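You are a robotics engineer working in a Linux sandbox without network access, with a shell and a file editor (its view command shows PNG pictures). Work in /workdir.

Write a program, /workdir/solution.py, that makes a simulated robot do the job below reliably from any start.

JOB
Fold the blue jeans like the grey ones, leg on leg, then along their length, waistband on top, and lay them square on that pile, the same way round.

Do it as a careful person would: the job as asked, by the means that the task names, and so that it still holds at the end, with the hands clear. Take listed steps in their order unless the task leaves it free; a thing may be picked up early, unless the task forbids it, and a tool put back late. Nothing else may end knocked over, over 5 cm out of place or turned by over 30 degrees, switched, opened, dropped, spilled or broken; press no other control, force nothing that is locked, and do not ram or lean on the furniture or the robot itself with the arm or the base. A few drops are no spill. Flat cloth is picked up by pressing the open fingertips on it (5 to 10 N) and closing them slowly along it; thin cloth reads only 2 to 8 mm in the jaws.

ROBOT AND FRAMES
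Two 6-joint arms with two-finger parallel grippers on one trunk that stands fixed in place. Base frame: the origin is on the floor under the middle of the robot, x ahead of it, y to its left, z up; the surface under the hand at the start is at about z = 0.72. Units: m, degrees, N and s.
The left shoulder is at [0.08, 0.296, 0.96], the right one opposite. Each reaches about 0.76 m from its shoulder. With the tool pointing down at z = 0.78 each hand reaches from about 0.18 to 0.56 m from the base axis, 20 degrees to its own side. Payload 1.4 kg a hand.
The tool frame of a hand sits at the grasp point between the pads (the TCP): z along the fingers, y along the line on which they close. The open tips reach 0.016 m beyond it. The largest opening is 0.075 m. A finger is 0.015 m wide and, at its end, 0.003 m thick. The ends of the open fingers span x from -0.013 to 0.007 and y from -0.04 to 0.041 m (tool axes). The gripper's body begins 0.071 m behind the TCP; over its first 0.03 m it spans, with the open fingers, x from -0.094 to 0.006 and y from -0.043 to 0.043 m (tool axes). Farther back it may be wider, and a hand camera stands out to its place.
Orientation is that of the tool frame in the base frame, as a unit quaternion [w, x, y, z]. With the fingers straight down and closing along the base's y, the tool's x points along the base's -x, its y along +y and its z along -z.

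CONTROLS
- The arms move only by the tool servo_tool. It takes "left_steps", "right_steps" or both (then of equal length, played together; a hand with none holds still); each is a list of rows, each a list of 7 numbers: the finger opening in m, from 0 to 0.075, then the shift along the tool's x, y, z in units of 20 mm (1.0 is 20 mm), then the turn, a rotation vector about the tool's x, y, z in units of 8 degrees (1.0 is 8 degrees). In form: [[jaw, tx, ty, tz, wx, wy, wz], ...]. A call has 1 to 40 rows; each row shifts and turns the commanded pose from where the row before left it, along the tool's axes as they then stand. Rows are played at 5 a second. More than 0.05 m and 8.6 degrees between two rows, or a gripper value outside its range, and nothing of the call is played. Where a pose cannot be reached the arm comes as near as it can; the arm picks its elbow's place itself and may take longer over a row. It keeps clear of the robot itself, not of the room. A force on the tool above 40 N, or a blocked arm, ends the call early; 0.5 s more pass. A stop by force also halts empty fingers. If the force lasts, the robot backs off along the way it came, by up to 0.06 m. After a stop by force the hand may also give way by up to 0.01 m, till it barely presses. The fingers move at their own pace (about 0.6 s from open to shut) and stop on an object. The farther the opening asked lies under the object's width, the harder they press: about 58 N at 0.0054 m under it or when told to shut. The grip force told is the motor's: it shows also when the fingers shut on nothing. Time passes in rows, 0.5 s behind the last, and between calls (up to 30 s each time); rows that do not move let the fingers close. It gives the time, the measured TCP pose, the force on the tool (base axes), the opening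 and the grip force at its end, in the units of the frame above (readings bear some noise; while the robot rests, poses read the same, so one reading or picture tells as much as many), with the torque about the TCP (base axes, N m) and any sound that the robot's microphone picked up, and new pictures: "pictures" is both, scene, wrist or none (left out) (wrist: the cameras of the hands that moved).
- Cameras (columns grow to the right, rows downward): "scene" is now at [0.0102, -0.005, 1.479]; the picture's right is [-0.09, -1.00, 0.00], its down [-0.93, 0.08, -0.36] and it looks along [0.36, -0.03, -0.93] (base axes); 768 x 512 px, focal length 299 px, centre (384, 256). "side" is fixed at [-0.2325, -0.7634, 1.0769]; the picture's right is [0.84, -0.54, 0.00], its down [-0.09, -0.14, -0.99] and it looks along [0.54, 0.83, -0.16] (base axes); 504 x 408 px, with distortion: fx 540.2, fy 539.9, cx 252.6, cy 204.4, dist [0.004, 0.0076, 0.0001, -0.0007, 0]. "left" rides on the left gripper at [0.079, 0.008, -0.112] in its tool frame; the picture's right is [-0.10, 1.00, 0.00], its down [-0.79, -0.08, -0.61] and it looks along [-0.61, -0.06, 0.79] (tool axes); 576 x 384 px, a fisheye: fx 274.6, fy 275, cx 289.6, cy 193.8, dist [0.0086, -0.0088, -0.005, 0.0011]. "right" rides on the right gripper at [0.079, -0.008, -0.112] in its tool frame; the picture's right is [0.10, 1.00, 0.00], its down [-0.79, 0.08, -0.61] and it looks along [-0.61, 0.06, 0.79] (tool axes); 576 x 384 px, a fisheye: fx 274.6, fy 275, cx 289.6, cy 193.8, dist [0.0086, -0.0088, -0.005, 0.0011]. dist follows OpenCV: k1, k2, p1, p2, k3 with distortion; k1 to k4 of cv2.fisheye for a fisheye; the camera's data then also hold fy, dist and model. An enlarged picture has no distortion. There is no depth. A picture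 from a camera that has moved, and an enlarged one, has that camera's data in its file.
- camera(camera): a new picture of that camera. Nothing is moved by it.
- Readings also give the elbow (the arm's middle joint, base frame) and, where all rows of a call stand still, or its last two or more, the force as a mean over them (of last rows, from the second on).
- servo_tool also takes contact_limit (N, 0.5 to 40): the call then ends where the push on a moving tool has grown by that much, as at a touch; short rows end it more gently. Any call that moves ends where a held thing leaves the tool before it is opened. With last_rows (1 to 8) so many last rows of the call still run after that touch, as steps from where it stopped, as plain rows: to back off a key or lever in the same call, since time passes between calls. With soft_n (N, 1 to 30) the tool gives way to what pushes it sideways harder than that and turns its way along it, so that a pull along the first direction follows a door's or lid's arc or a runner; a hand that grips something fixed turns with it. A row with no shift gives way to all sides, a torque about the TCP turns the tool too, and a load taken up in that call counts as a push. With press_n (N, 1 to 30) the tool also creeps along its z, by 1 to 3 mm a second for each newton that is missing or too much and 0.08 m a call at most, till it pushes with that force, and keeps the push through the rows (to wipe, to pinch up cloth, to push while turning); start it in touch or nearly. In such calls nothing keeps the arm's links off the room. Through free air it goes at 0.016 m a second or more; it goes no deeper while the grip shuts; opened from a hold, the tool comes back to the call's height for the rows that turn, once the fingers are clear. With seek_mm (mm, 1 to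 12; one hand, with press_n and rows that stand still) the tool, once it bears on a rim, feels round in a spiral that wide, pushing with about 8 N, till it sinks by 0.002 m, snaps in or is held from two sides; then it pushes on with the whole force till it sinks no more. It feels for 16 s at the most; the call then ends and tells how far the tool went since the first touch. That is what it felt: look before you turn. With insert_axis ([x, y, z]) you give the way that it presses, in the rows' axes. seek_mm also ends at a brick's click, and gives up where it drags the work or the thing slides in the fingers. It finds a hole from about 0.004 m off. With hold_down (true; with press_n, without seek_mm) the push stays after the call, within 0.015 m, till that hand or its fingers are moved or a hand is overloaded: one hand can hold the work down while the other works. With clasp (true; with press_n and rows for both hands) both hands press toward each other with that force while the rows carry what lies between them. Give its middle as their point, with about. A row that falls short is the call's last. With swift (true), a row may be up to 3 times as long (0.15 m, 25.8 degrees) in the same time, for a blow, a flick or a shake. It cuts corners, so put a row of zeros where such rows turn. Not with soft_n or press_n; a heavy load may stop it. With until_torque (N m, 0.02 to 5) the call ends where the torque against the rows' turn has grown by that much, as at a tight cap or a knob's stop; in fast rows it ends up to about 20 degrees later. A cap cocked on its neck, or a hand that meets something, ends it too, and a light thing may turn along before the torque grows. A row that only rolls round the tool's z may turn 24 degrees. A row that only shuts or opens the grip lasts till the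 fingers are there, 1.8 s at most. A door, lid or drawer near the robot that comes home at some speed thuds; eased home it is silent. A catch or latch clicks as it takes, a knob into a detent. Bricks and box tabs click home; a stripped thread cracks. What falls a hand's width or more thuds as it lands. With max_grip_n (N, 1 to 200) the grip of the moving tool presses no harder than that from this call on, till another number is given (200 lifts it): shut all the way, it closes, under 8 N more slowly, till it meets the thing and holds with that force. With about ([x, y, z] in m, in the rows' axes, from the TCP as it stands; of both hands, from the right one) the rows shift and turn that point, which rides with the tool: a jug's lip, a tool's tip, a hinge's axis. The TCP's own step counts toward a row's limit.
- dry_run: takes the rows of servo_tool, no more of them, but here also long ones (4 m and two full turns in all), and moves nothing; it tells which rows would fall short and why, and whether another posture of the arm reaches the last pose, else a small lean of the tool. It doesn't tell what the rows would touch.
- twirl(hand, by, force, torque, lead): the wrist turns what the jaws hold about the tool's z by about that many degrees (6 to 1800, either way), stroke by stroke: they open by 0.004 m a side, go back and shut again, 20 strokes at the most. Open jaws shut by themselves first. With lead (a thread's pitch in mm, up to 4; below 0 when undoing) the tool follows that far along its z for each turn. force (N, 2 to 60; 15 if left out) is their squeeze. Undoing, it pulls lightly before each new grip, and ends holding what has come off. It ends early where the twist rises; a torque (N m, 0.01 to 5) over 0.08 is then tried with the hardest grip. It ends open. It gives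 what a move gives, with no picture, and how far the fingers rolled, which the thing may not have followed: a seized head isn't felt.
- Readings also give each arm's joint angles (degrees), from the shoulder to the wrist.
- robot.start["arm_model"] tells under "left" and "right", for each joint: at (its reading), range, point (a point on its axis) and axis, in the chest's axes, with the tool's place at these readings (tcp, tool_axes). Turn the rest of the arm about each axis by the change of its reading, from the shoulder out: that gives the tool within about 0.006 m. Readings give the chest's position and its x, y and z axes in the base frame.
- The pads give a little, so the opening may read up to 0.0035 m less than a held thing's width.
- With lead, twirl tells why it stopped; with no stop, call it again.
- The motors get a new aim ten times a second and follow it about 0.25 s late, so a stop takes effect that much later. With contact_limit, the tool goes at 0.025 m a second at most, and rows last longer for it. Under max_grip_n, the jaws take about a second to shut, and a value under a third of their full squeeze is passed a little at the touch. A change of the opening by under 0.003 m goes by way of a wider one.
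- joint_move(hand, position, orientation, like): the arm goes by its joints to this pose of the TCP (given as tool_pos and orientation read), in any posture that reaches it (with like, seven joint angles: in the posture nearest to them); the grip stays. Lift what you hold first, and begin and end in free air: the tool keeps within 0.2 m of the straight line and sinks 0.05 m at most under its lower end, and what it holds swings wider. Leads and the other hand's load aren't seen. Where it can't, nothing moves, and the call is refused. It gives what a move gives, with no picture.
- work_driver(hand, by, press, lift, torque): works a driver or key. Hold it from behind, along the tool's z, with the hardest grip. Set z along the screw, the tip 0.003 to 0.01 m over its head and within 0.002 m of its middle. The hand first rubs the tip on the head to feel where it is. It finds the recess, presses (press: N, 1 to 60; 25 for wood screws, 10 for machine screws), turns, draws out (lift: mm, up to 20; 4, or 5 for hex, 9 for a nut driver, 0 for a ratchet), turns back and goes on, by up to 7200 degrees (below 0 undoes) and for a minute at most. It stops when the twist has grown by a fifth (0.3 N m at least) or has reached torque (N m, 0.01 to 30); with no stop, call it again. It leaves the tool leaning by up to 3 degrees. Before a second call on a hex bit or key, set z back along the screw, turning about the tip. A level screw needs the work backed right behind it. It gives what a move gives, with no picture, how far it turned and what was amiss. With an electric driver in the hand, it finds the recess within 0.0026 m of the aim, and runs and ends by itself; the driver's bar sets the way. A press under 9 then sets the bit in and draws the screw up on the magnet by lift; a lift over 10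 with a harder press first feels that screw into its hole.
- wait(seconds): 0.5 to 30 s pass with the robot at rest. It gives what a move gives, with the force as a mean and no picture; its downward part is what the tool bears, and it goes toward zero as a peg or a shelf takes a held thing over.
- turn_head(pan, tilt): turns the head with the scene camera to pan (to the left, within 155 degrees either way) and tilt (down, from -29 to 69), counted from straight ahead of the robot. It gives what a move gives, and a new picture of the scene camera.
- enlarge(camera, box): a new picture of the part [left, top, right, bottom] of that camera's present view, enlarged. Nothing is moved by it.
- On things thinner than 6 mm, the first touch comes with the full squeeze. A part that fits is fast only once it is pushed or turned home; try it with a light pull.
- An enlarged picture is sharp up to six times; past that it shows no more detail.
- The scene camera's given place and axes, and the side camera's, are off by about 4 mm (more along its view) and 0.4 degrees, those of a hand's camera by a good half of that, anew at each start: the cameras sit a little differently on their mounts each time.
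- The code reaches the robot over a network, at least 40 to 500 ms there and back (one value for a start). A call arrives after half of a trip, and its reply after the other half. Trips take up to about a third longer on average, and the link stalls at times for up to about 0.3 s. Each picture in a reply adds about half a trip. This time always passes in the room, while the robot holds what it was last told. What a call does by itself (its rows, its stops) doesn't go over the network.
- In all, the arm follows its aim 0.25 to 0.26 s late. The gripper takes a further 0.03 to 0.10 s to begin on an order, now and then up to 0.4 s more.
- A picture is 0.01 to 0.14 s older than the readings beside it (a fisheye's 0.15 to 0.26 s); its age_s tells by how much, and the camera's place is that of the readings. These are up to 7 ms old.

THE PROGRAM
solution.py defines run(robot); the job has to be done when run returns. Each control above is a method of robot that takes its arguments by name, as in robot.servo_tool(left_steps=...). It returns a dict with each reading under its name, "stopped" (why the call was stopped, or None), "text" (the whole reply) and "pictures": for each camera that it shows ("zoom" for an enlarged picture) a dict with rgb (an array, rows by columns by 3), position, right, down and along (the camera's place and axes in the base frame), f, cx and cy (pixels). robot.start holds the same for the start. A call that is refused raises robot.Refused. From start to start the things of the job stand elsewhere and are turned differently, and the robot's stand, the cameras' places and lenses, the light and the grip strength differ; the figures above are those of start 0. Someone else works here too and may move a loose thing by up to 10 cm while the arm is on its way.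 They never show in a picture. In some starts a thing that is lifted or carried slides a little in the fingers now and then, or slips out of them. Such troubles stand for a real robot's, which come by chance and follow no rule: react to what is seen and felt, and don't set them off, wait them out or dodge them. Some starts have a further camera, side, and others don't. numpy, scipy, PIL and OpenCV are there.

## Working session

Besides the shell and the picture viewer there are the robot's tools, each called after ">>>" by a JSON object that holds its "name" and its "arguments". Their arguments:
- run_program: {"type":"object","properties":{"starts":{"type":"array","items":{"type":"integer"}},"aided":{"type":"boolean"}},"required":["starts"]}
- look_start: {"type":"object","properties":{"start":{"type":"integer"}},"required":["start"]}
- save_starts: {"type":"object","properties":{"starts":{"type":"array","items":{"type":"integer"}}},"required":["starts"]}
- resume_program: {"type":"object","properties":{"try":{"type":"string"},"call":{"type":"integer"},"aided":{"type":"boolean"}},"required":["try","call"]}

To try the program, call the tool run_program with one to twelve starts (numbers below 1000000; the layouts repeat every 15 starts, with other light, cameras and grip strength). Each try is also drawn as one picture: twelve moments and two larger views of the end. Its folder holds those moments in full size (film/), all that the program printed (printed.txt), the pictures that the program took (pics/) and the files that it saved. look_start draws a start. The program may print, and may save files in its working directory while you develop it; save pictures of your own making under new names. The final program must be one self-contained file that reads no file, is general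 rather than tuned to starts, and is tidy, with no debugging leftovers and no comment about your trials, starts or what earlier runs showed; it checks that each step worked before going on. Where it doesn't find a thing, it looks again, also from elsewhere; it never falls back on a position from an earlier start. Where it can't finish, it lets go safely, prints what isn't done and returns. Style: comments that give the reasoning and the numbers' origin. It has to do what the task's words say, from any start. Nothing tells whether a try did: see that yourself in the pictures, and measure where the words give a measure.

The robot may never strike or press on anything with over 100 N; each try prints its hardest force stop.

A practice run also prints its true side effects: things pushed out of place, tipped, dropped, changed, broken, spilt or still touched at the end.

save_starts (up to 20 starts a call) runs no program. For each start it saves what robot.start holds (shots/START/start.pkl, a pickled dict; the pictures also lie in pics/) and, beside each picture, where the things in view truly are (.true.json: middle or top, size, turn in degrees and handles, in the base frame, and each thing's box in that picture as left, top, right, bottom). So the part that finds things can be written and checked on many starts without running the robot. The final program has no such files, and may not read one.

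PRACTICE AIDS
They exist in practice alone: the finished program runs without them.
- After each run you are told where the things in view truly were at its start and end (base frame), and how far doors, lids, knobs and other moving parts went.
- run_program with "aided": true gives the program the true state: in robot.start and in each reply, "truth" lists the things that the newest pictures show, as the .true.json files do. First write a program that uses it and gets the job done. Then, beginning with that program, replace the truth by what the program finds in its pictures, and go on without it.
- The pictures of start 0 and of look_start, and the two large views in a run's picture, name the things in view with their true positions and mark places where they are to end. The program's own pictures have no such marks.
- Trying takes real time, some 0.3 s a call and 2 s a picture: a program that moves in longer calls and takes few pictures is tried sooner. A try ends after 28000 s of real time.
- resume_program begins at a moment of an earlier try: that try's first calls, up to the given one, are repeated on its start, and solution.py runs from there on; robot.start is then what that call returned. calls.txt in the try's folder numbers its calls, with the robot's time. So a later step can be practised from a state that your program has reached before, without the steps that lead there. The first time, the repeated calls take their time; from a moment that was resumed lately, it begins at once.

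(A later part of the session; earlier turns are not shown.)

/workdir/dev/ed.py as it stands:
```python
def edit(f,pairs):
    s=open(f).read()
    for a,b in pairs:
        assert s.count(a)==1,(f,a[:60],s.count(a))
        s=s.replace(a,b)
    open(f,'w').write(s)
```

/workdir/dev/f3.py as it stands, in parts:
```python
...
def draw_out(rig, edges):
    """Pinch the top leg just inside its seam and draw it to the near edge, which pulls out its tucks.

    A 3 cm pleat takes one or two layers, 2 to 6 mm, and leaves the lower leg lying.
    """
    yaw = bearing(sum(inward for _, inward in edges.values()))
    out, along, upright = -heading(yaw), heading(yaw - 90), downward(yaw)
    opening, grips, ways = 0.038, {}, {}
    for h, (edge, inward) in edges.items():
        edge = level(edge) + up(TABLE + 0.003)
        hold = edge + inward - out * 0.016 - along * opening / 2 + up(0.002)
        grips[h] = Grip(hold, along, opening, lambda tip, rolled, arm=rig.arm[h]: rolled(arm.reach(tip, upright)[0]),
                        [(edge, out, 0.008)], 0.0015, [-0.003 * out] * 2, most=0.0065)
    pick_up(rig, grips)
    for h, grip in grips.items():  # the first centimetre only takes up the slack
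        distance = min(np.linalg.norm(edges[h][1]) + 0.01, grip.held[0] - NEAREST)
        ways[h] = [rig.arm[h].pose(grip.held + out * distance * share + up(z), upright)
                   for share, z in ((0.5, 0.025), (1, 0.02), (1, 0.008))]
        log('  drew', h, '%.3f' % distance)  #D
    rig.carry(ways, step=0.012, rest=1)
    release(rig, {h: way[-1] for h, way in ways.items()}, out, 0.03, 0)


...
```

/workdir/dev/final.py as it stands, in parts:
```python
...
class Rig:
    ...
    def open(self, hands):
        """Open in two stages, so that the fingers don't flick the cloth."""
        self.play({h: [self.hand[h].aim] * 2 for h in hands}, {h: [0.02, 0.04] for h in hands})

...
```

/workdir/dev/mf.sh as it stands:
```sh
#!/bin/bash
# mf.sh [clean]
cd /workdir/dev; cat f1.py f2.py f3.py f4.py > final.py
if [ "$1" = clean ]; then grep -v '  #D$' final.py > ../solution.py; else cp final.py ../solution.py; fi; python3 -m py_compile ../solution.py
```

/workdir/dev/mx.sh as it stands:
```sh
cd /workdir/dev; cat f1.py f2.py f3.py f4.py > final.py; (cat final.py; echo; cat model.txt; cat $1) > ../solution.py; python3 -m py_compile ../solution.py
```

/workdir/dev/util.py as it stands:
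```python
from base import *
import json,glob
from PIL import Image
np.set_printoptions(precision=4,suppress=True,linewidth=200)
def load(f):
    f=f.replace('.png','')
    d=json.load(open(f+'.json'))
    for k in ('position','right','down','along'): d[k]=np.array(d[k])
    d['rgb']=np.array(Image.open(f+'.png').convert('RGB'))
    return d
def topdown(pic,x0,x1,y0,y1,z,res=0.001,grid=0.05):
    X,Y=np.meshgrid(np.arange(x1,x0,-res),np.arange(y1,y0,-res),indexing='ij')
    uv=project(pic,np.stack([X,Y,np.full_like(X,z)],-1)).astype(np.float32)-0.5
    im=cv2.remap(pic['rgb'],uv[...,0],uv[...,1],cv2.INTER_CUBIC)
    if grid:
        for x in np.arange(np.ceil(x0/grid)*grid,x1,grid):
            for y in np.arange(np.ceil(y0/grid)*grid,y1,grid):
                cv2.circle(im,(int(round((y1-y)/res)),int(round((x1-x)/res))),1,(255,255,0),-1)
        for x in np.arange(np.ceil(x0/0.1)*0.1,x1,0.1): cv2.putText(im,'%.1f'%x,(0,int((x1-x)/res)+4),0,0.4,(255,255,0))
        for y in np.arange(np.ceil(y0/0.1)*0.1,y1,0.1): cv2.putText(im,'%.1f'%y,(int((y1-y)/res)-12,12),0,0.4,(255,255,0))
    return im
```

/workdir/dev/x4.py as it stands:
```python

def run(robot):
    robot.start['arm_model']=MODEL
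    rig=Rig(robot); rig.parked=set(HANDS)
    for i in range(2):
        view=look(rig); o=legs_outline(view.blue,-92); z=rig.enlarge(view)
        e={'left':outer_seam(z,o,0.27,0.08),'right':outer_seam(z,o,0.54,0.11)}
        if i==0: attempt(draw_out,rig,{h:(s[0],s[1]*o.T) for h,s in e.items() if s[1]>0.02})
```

View /workdir/pics/m.png

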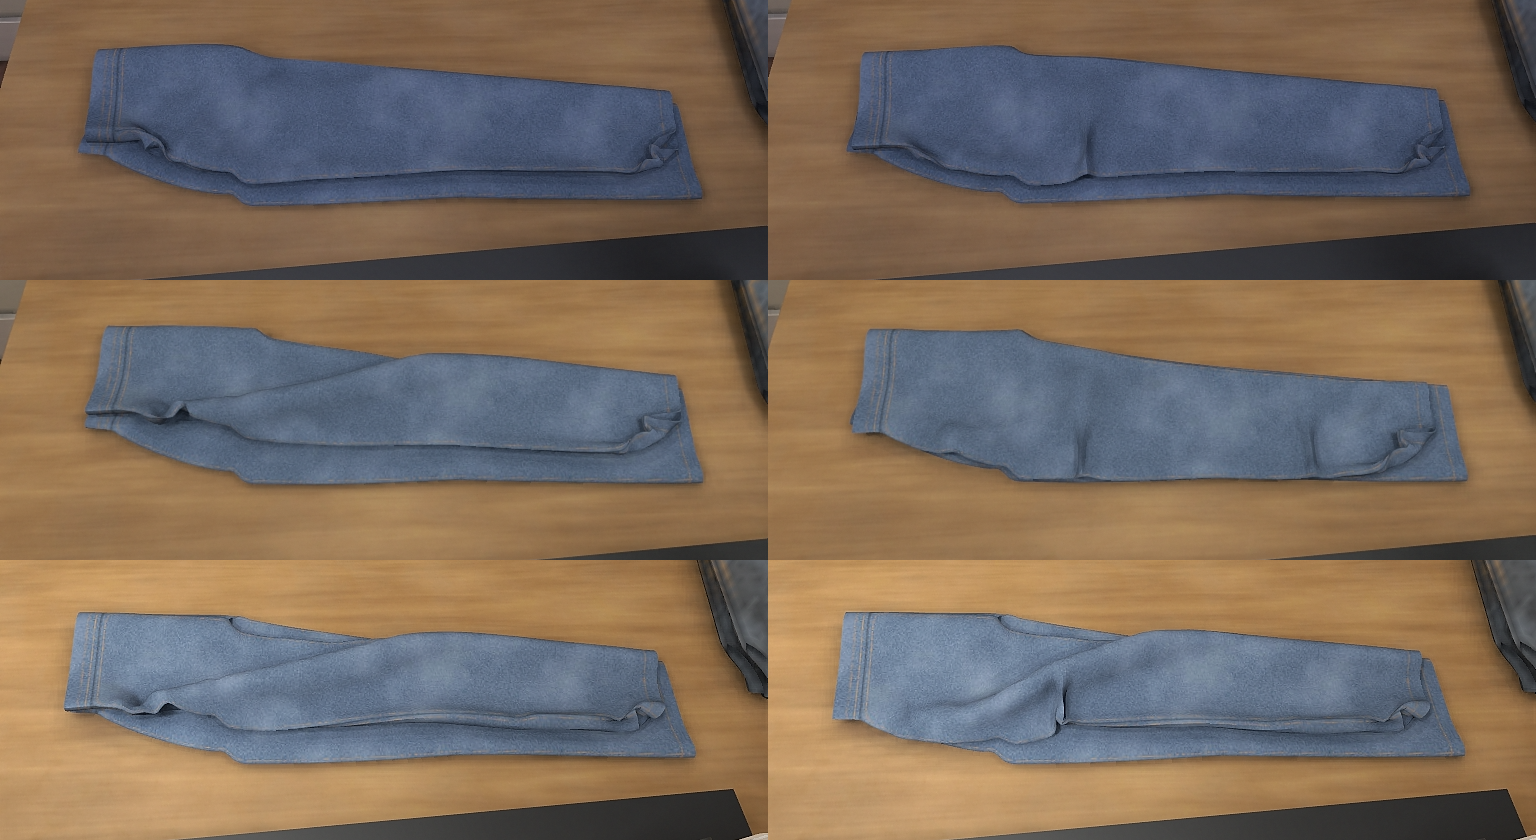

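```bash
cd /workdir/dev; sed -i 's/opening, grips, ways = 0.038, {}, {}/opening, grips, ways = 0.05, {}, {}/; s/\[-0.003 \* out\] \* 2, most=0.0065)/[0.008 * along - 0.003 * out] * 2, most=0.0065)/' f3.py; bash mx.sh x4.py; grep -n 'opening, grips, ways\|most=0.0065' ../solution.py
```

```text
1033:    opening, grips, ways = 0.05, {}, {}
1038:                        [(edge, out, 0.008)], 0.0015, [0.008 * along - 0.003 * out] * 2, most=0.0065)
```

>>> {"name": "resume_program", "arguments": {"try": "054_start377", "call": 27}}

```text
start 377: the program ran to its end; ended at 112 s after 20 calls; force stops 0; side effects: none; picture: runs/070_start377/film.png
truly, at the start (base frame, m): blue jeans middle [0.452, -0.154, 0.724]
truly, at the end (base frame, m): blue jeans middle [0.338, -0.136, 0.728]; folded grey jeans middle [0.398, -0.686, 0.76], turned -96.0 degrees; folded grey jeans middle [0.406, -0.686, 0.733], turned -98.0 degrees
```

>>> {"name": "resume_program", "arguments": {"try": "066_start423", "call": 28}}

```text
start 423: the program ran to its end; ended at 81 s after 15 calls; force stops 0; side effects: none; picture: runs/071_start423/film.png
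truly, at the start (base frame, m): blue jeans middle [0.487, 0.023, 0.724]
truly, at the end (base frame, m): blue jeans middle [0.364, 0.033, 0.728]; folded grey jeans middle [0.408, -0.523, 0.76], turned -92.0 degrees; folded grey jeans middle [0.416, -0.522, 0.733], turned -95.0 degrees
```

>>> {"name": "resume_program", "arguments": {"try": "066_start429", "call": 21}}

```text
start 429: the program ran to its end; ended at 84 s after 22 calls; force stops 0; side effects: none; picture: runs/072_start429/film.png
truly, at the start (base frame, m): blue jeans middle [0.452, -0.012, 0.724]
truly, at the end (base frame, m): blue jeans middle [0.337, -0.004, 0.727]; folded grey jeans middle [0.381, -0.554, 0.76], turned -91.0 degrees; folded grey jeans middle [0.389, -0.553, 0.733], turned -94.0 degrees
```

>>> {"name": "resume_program", "arguments": {"try": "065_start410", "call": 28}}

```text
start 410: the program ran to its end; ended at 103 s after 30 calls; force stops 0; side effects: none; picture: runs/073_start410/film.png
truly, at the start (base frame, m): blue jeans middle [0.417, -0.048, 0.724]
truly, at the end (base frame, m): blue jeans middle [0.3, -0.052, 0.728]; folded grey jeans middle [0.375, -0.574, 0.76], turned -112.0 degrees; folded grey jeans middle [0.383, -0.576, 0.733], turned -115.0 degrees
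Looking again: the fingers get no good grip on the cloth
```

```bash
cd /workdir/runs; grep -h ' w \|seam\|AGAIN' 07[0123]*/log.txt; python3 - <<'E'
from PIL import Image
import numpy as np,glob
rows=[]
for r in ('070','071','072','073'):
    fs=sorted(glob.glob(f'{r}*/pics/*_zoom.png'))[-2:]
    rows.append(np.hstack([np.array(Image.open(f).convert('RGB').resize((768,512)))[120:400] for f in fs]))
Image.fromarray(np.vstack(rows)).save('/workdir/pics/m.png')
E
```

```text
  seam 0.27: 42 mm, 104
  seam 0.54: 41 mm, 71
  w ['left', 'right'] [0.0052 0.    ] t 88.9
  w ['right'] [0.0019] t 99.7
  seam 0.27: 3 mm, 2
  seam 0.54: 11 mm, 101
  seam 0.27: 48 mm, 86
  seam 0.54: 39 mm, 106
  w ['left', 'right'] [0.004 0.006] t 71.5
  seam 0.27: 5 mm, 10
  seam 0.54: 30 mm, 74
  seam 0.27: 31 mm, 79
  seam 0.54: 34 mm, 118
  w ['left', 'right'] [0.0023 0.0001] t 64.6
  w ['right'] [0.0025] t 73.9
  seam 0.27: 9 mm, 22
  seam 0.54: 12 mm, 86
  seam 0.27: 38 mm, 41
  seam 0.54: 23 mm, 121
  w ['left', 'right'] [0.008  0.0021] t 73.0
  w ['left'] [0.0081] t 84.4
  w ['left'] [0.0085] t 92.8
AGAIN draw_out the fingers get no good grip on the cloth
  seam 0.27: 24 mm, 89
  seam 0.54: 26 mm, 98
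```

View /workdir/pics/m.png

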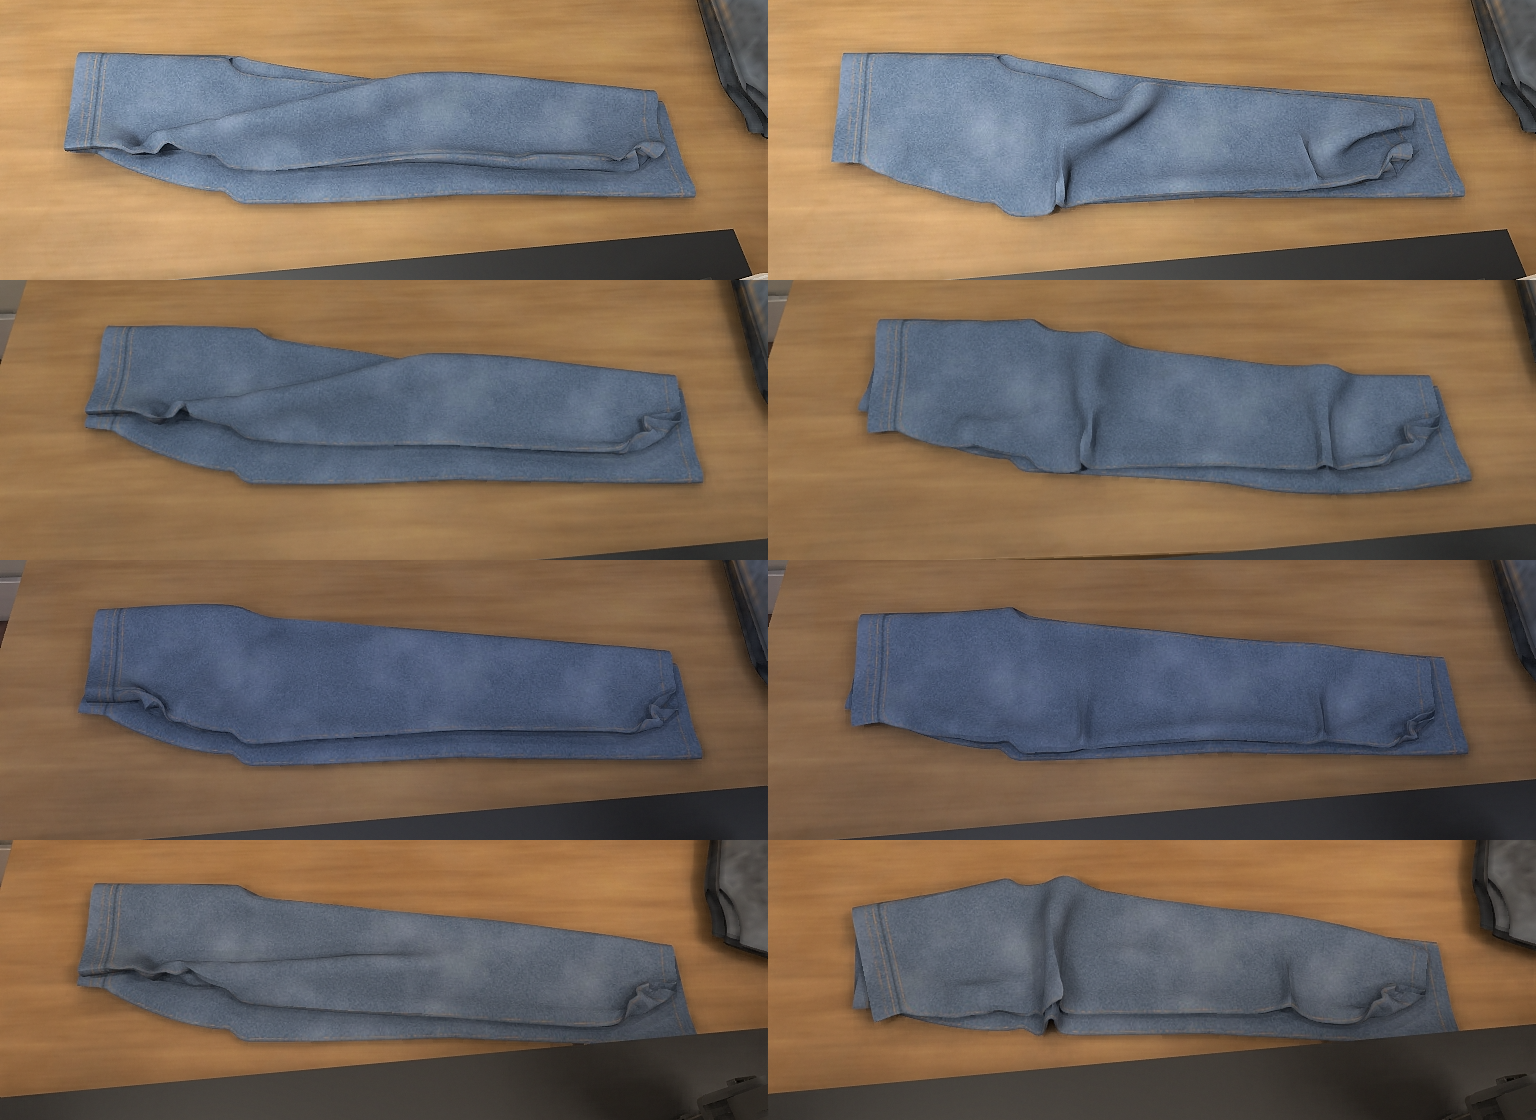

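```bash
cd /workdir/dev; cp bak66/f3.py f3.py; python3 - <<'E'
from ed import edit
edit('f3.py',[("[-0.003 * out] * 2, most=0.0065)","[0.008 * along - 0.003 * out] * 2, most=0.0065)"),
("""2 to 6 mm, and leaves the lower leg lying.
""","""2 to 6 mm, and leaves the lower leg lying. So short a
    stretch may not buckle at all: then try half a finger further along the seam.
""")])
E
./mf.sh clean; diff bak66/clean66.py ../solution.py; awk 'length>120' ../solution.py; mkdir -p bak74; cp f?.py bak74; cp ../solution.py bak74/clean74.py
```

```text
1011c1011,1012
<     A 3 cm pleat takes one or two layers, 2 to 6 mm, and leaves the lower leg lying.
---
>     A 3 cm pleat takes one or two layers, 2 to 6 mm, and leaves the lower leg lying. So short a
>     stretch may not buckle at all: then try half a finger further along the seam.
1020c1021
<                         [(edge, out, 0.008)], 0.0015, [-0.003 * out] * 2, most=0.0065)
---
>                         [(edge, out, 0.008)], 0.0015, [0.008 * along - 0.003 * out] * 2, most=0.0065)
```

>>> {"name": "run_program", "arguments": {"starts": [434,435,436,437,438,439,440,441,442,443,444,448]}}

```text
start 434: the program ran to its end; ended at 171 s after 72 calls; force stops 0; side effects: none; picture: runs/074_start434/film.png
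truly, at the start (base frame, m): blue jeans middle [0.452, -0.083, 0.724]
truly, at the end (base frame, m): blue jeans middle [0.386, -0.623, 0.789]; folded grey jeans middle [0.394, -0.619, 0.76], turned -93.0 degrees; folded grey jeans middle [0.402, -0.618, 0.733], turned -95.0 degrees
Done: the jeans lie on the pile, 6 mm and 3 degrees off it.

start 435: the program ran to its end; ended at 201 s after 76 calls; force stops 0; side effects: none; picture: runs/074_start435/film.png
truly, at the start (base frame, m): blue jeans middle [0.417, 0.023, 0.724]
truly, at the end (base frame, m): blue jeans middle [0.347, -0.517, 0.787]; folded grey jeans middle [0.359, -0.507, 0.76], turned -88.0 degrees; folded grey jeans middle [0.366, -0.506, 0.733], turned -91.0 degrees; gold baseball topper middle [0.191, -0.952, 0.763], turned 45.0 degrees
Done: the jeans lie on the pile, 6 mm and 3 degrees off it.

start 436: the program ran to its end; ended at 196 s after 89 calls; force stops 0; side effects: none; picture: runs/074_start436/film.png
truly, at the start (base frame, m): blue jeans middle [0.417, 0.023, 0.724]; folded grey jeans middle [0.349, -0.503, 0.76], turned -76.0 degrees; folded grey jeans middle [0.357, -0.5, 0.733], turned -79.0 degrees
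truly, at the end (base frame, m): blue jeans middle [0.356, -0.509, 0.788]; folded grey jeans middle [0.349, -0.503, 0.76], turned -76.0 degrees; folded grey jeans middle [0.357, -0.5, 0.733], turned -79.0 degrees; gold baseball topper middle [0.191, -0.952, 0.763], turned 45.0 degrees
Done: the jeans lie on the pile, 12 mm and 4 degrees off it.

start 437: the program ran to its end; ended at 246 s after 102 calls; force stops 0; side effects: none; picture: runs/074_start437/film.png
truly, at the start (base frame, m): blue jeans middle [0.452, -0.154, 0.724]
truly, at the end (base frame, m): blue jeans middle [0.428, -0.682, 0.787]; folded grey jeans middle [0.399, -0.686, 0.76], turned -96.0 degrees; folded grey jeans middle [0.406, -0.686, 0.733], turned -98.0 degrees
Done: the jeans lie on the pile, 29 mm and 2 degrees off it.

start 438: the program ran to its end; ended at 255 s after 96 calls; force stops 0; side effects: none; picture: runs/074_start438/film.png
truly, at the start (base frame, m): blue jeans middle [0.487, 0.023, 0.724]
truly, at the end (base frame, m): blue jeans middle [0.384, -0.524, 0.785]; folded grey jeans middle [0.409, -0.523, 0.76], turned -92.0 degrees; folded grey jeans middle [0.417, -0.522, 0.733], turned -95.0 degrees
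Done: the jeans lie on the pile, 21 mm and 0 degrees off it.

start 439: the program ran to its end; ended at 161 s after 64 calls; force stops 0; side effects: none; picture: runs/074_start439/film.png
truly, at the start (base frame, m): blue jeans middle [0.452, 0.129, 0.724]
truly, at the end (base frame, m): blue jeans middle [0.414, -0.401, 0.787]; gold baseball topper middle [0.226, -0.846, 0.763], turned 45.0 degrees; gold acorn nut middle [0.322, -0.842, 0.74], turned 45.0 degrees; folded grey jeans middle [0.424, -0.394, 0.76], turned -100.0 degrees
Done: the jeans lie on the pile, 14 mm and 2 degrees off it.

start 440: the program ran to its end; ended at 191 s after 77 calls; force stops 0; side effects: none; picture: runs/074_start440/film.png
truly, at the start (base frame, m): blue jeans middle [0.417, -0.048, 0.724]
truly, at the end (base frame, m): blue jeans middle [0.38, -0.577, 0.788]; folded grey jeans middle [0.376, -0.574, 0.76], turned -112.0 degrees; folded grey jeans middle [0.384, -0.576, 0.733], turned -115.0 degrees
Done: the jeans lie on the pile, 3 mm and 1 degrees off it.

start 441: the program ran to its end; ended at 200 s after 75 calls; force stops 0; side effects: none; picture: runs/074_start441/film.png
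truly, at the start (base frame, m): blue jeans middle [0.452, -0.012, 0.724]
truly, at the end (base frame, m): blue jeans middle [0.415, -0.532, 0.789]; folded grey jeans middle [0.414, -0.549, 0.76], turned -87.0 degrees; folded grey jeans middle [0.422, -0.548, 0.733], turned -89.0 degrees
Done: the jeans lie on the pile, 6 mm and 4 degrees off it.

start 442: the program ran to its end; ended at 182 s after 76 calls; force stops 0; side effects: none; picture: runs/074_start442/film.png
truly, at the start (base frame, m): blue jeans middle [0.417, -0.048, 0.724]
truly, at the end (base frame, m): blue jeans middle [0.355, -0.576, 0.787]; folded grey jeans middle [0.364, -0.581, 0.76], turned -100.0 degrees; folded grey jeans middle [0.372, -0.581, 0.733], turned -103.0 degrees
Done: the jeans lie on the pile, 6 mm and 1 degrees off it.

start 443: the program ran to its end; ended at 268 s after 111 calls; force stops 0; side effects: none; picture: runs/074_start443/film.png
truly, at the start (base frame, m): blue jeans middle [0.523, 0.059, 0.724]
truly, at the end (base frame, m): blue jeans middle [0.525, -0.46, 0.788]; gold baseball topper middle [0.297, -0.917, 0.763], turned 45.0 degrees
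Done: the jeans lie on the pile, 14 mm and 2 degrees off it.

start 444: the program ran to its end; ended at 201 s after 84 calls; force stops 0; side effects: none; picture: runs/074_start444/film.png
truly, at the start (base frame, m): blue jeans middle [0.452, -0.012, 0.724]
truly, at the end (base frame, m): blue jeans middle [0.369, -0.547, 0.786]; folded grey jeans middle [0.381, -0.554, 0.76], turned -91.0 degrees; folded grey jeans middle [0.389, -0.553, 0.733], turned -94.0 degrees
Done: the jeans lie on the pile, 11 mm and 2 degrees off it.

start 448: the program ran to its end; ended at 196 s after 85 calls; force stops 0; side effects: none; picture: runs/074_start448/film.png
truly, at the start (base frame, m): blue jeans middle [0.417, 0.023, 0.724]
truly, at the end (base frame, m): blue jeans middle [0.374, -0.493, 0.786]; folded grey jeans middle [0.382, -0.49, 0.76], turned -81.0 degrees; folded grey jeans middle [0.39, -0.488, 0.733], turned -83.0 degrees
Done: the jeans lie on the pile, 5 mm and 3 degrees off it.
```

```bash
cd /workdir/dev && python3 fin.py 074; cp /workdir/pics/m.png /workdir/pics/fin074.png; cmp /workdir/solution.py bak74/clean74.py && echo same; wc /workdir/solution.py
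```

```text
same
 1345  9787 70250 /workdir/solution.py
```

View /workdir/pics/fin074.png

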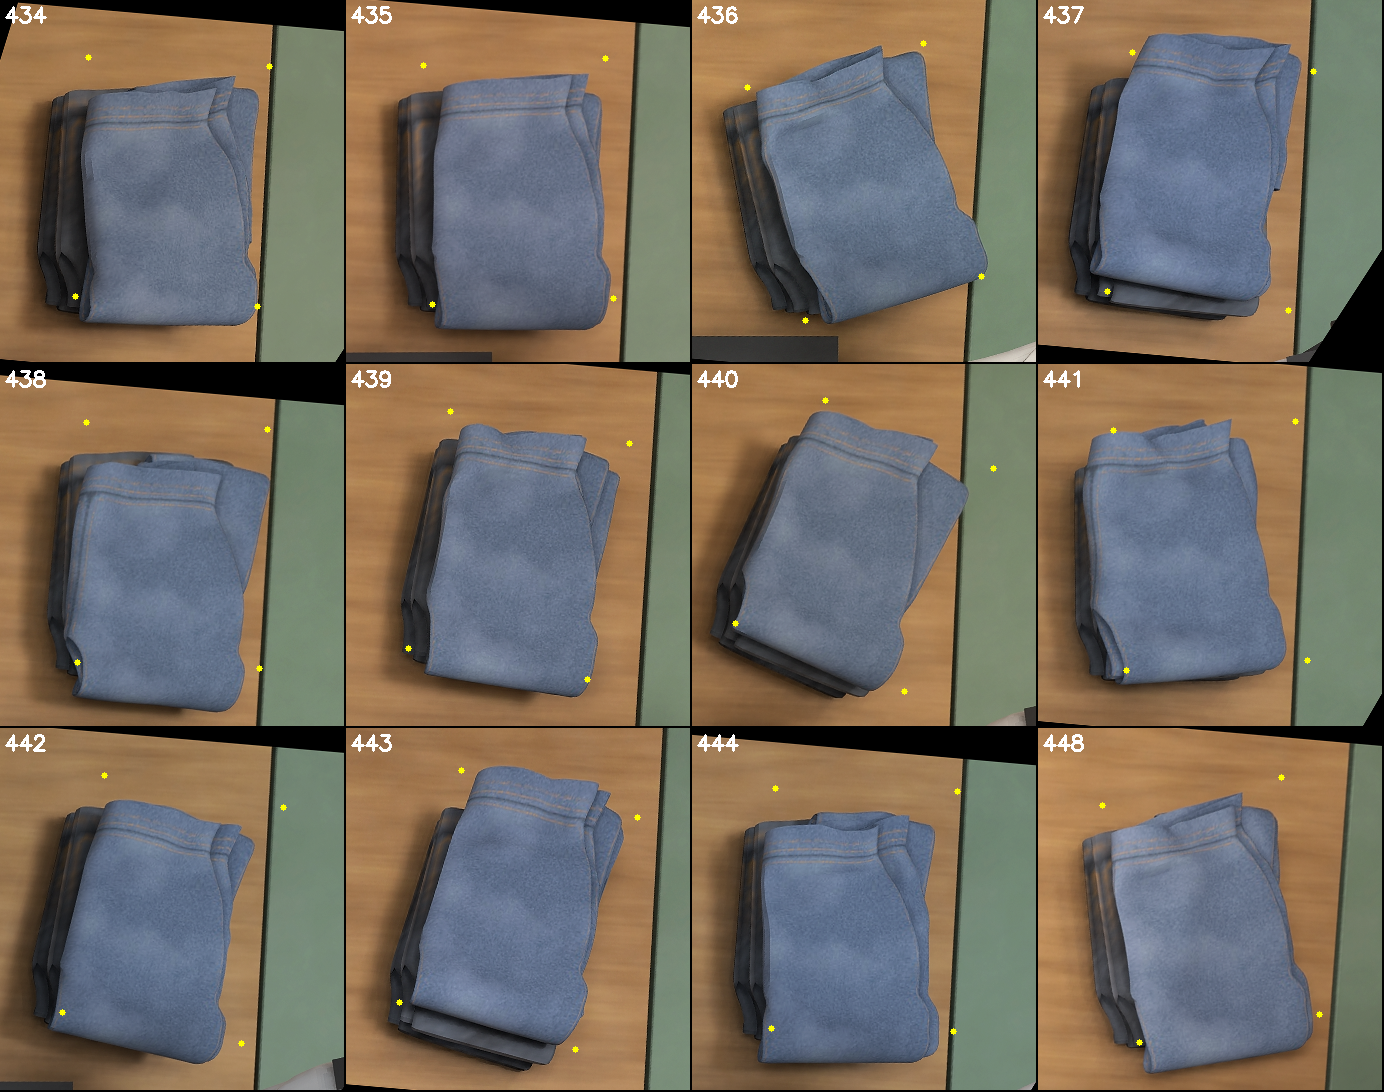

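```bash
cd /workdir/dev && python3 strip.py 074 -3; cp /workdir/pics/m.png /workdir/pics/strip074.png; cat strip.py; ls /workdir; ls /workdir/*/ | head -50
```

```text
# strip.py run [idx]: the zoom of each start after the leg fold
from util import *
import sys,re
ims=[]; res=0.0012
for d in sorted(glob.glob(f'/workdir/runs/{sys.argv[1]}_*'),key=lambda d:int(re.findall(r'start(\d+)',d)[0])):
    k=int(re.findall(r'start(\d+)',d)[0]); p=load(sorted(glob.glob(d+'/pics/*zoom.png'))[int(sys.argv[2]) if len(sys.argv)>2 else 0]); z=0.73
    b=blueness(p['rgb']); w=np.median(b[b<-0.45]); v,u=np.nonzero(cv2.erode((b>w+0.87).astype(np.uint8),np.ones((7,7))))
    r=p['along']+np.outer((u-p['cx'])/p['f'],p['right'])+np.outer((v-p['cy'])/p['f'],p['down'])
    q=p['position']+r*((z-p['position'][2])/r[:,2:]); c=np.percentile(q,[0.5,99.5],axis=0).mean(0)
    a=topdown(p,c[0]-0.14,c[0]+0.14,c[1]-0.39,c[1]+0.39,z,res,grid=0)[:230,:648]
    a=np.clip(a*(125/np.median(a[a>0])),0,255).astype(np.uint8)
    cv2.putText(a,'%d x%.2f'%(k,np.percentile(q[:,0],0.5)),(470,22),0,0.7,(255,255,255),2); ims.append(np.pad(a,((0,2),(0,2),(0,0))))
while len(ims)%2: ims.append(ims[0]*0)
Image.fromarray(np.vstack([np.hstack(ims[i:i+2]) for i in range(0,len(ims),2)])).save('/workdir/pics/m.png')
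__pycache__
dev
pics
runs
shots
solution.py
start0
/workdir/__pycache__/:
solution.cpython-313.pyc

/workdir/dev/:
ba.py
bak
bak46
bak47
bak52
bak54
bak66
bak74
base.py
bun.py
bun2.py
c1.py
c2.py
c3.py
c4.py
c5.py
casts.py
colors.py
e.py
ed.py
ends.py
exp1.py
exp10.py
exp11.py
exp12.py
exp13.py
exp14.py
exp15.py
exp16.py
exp17.py
exp18.py
exp19.py
exp2.py
exp20.py
exp21.py
exp22.py
exp23.py
exp24.py
exp25.py
exp26.py
exp27.py
exp28.py
exp29.py
exp3.py
exp30.py
exp4.py
```

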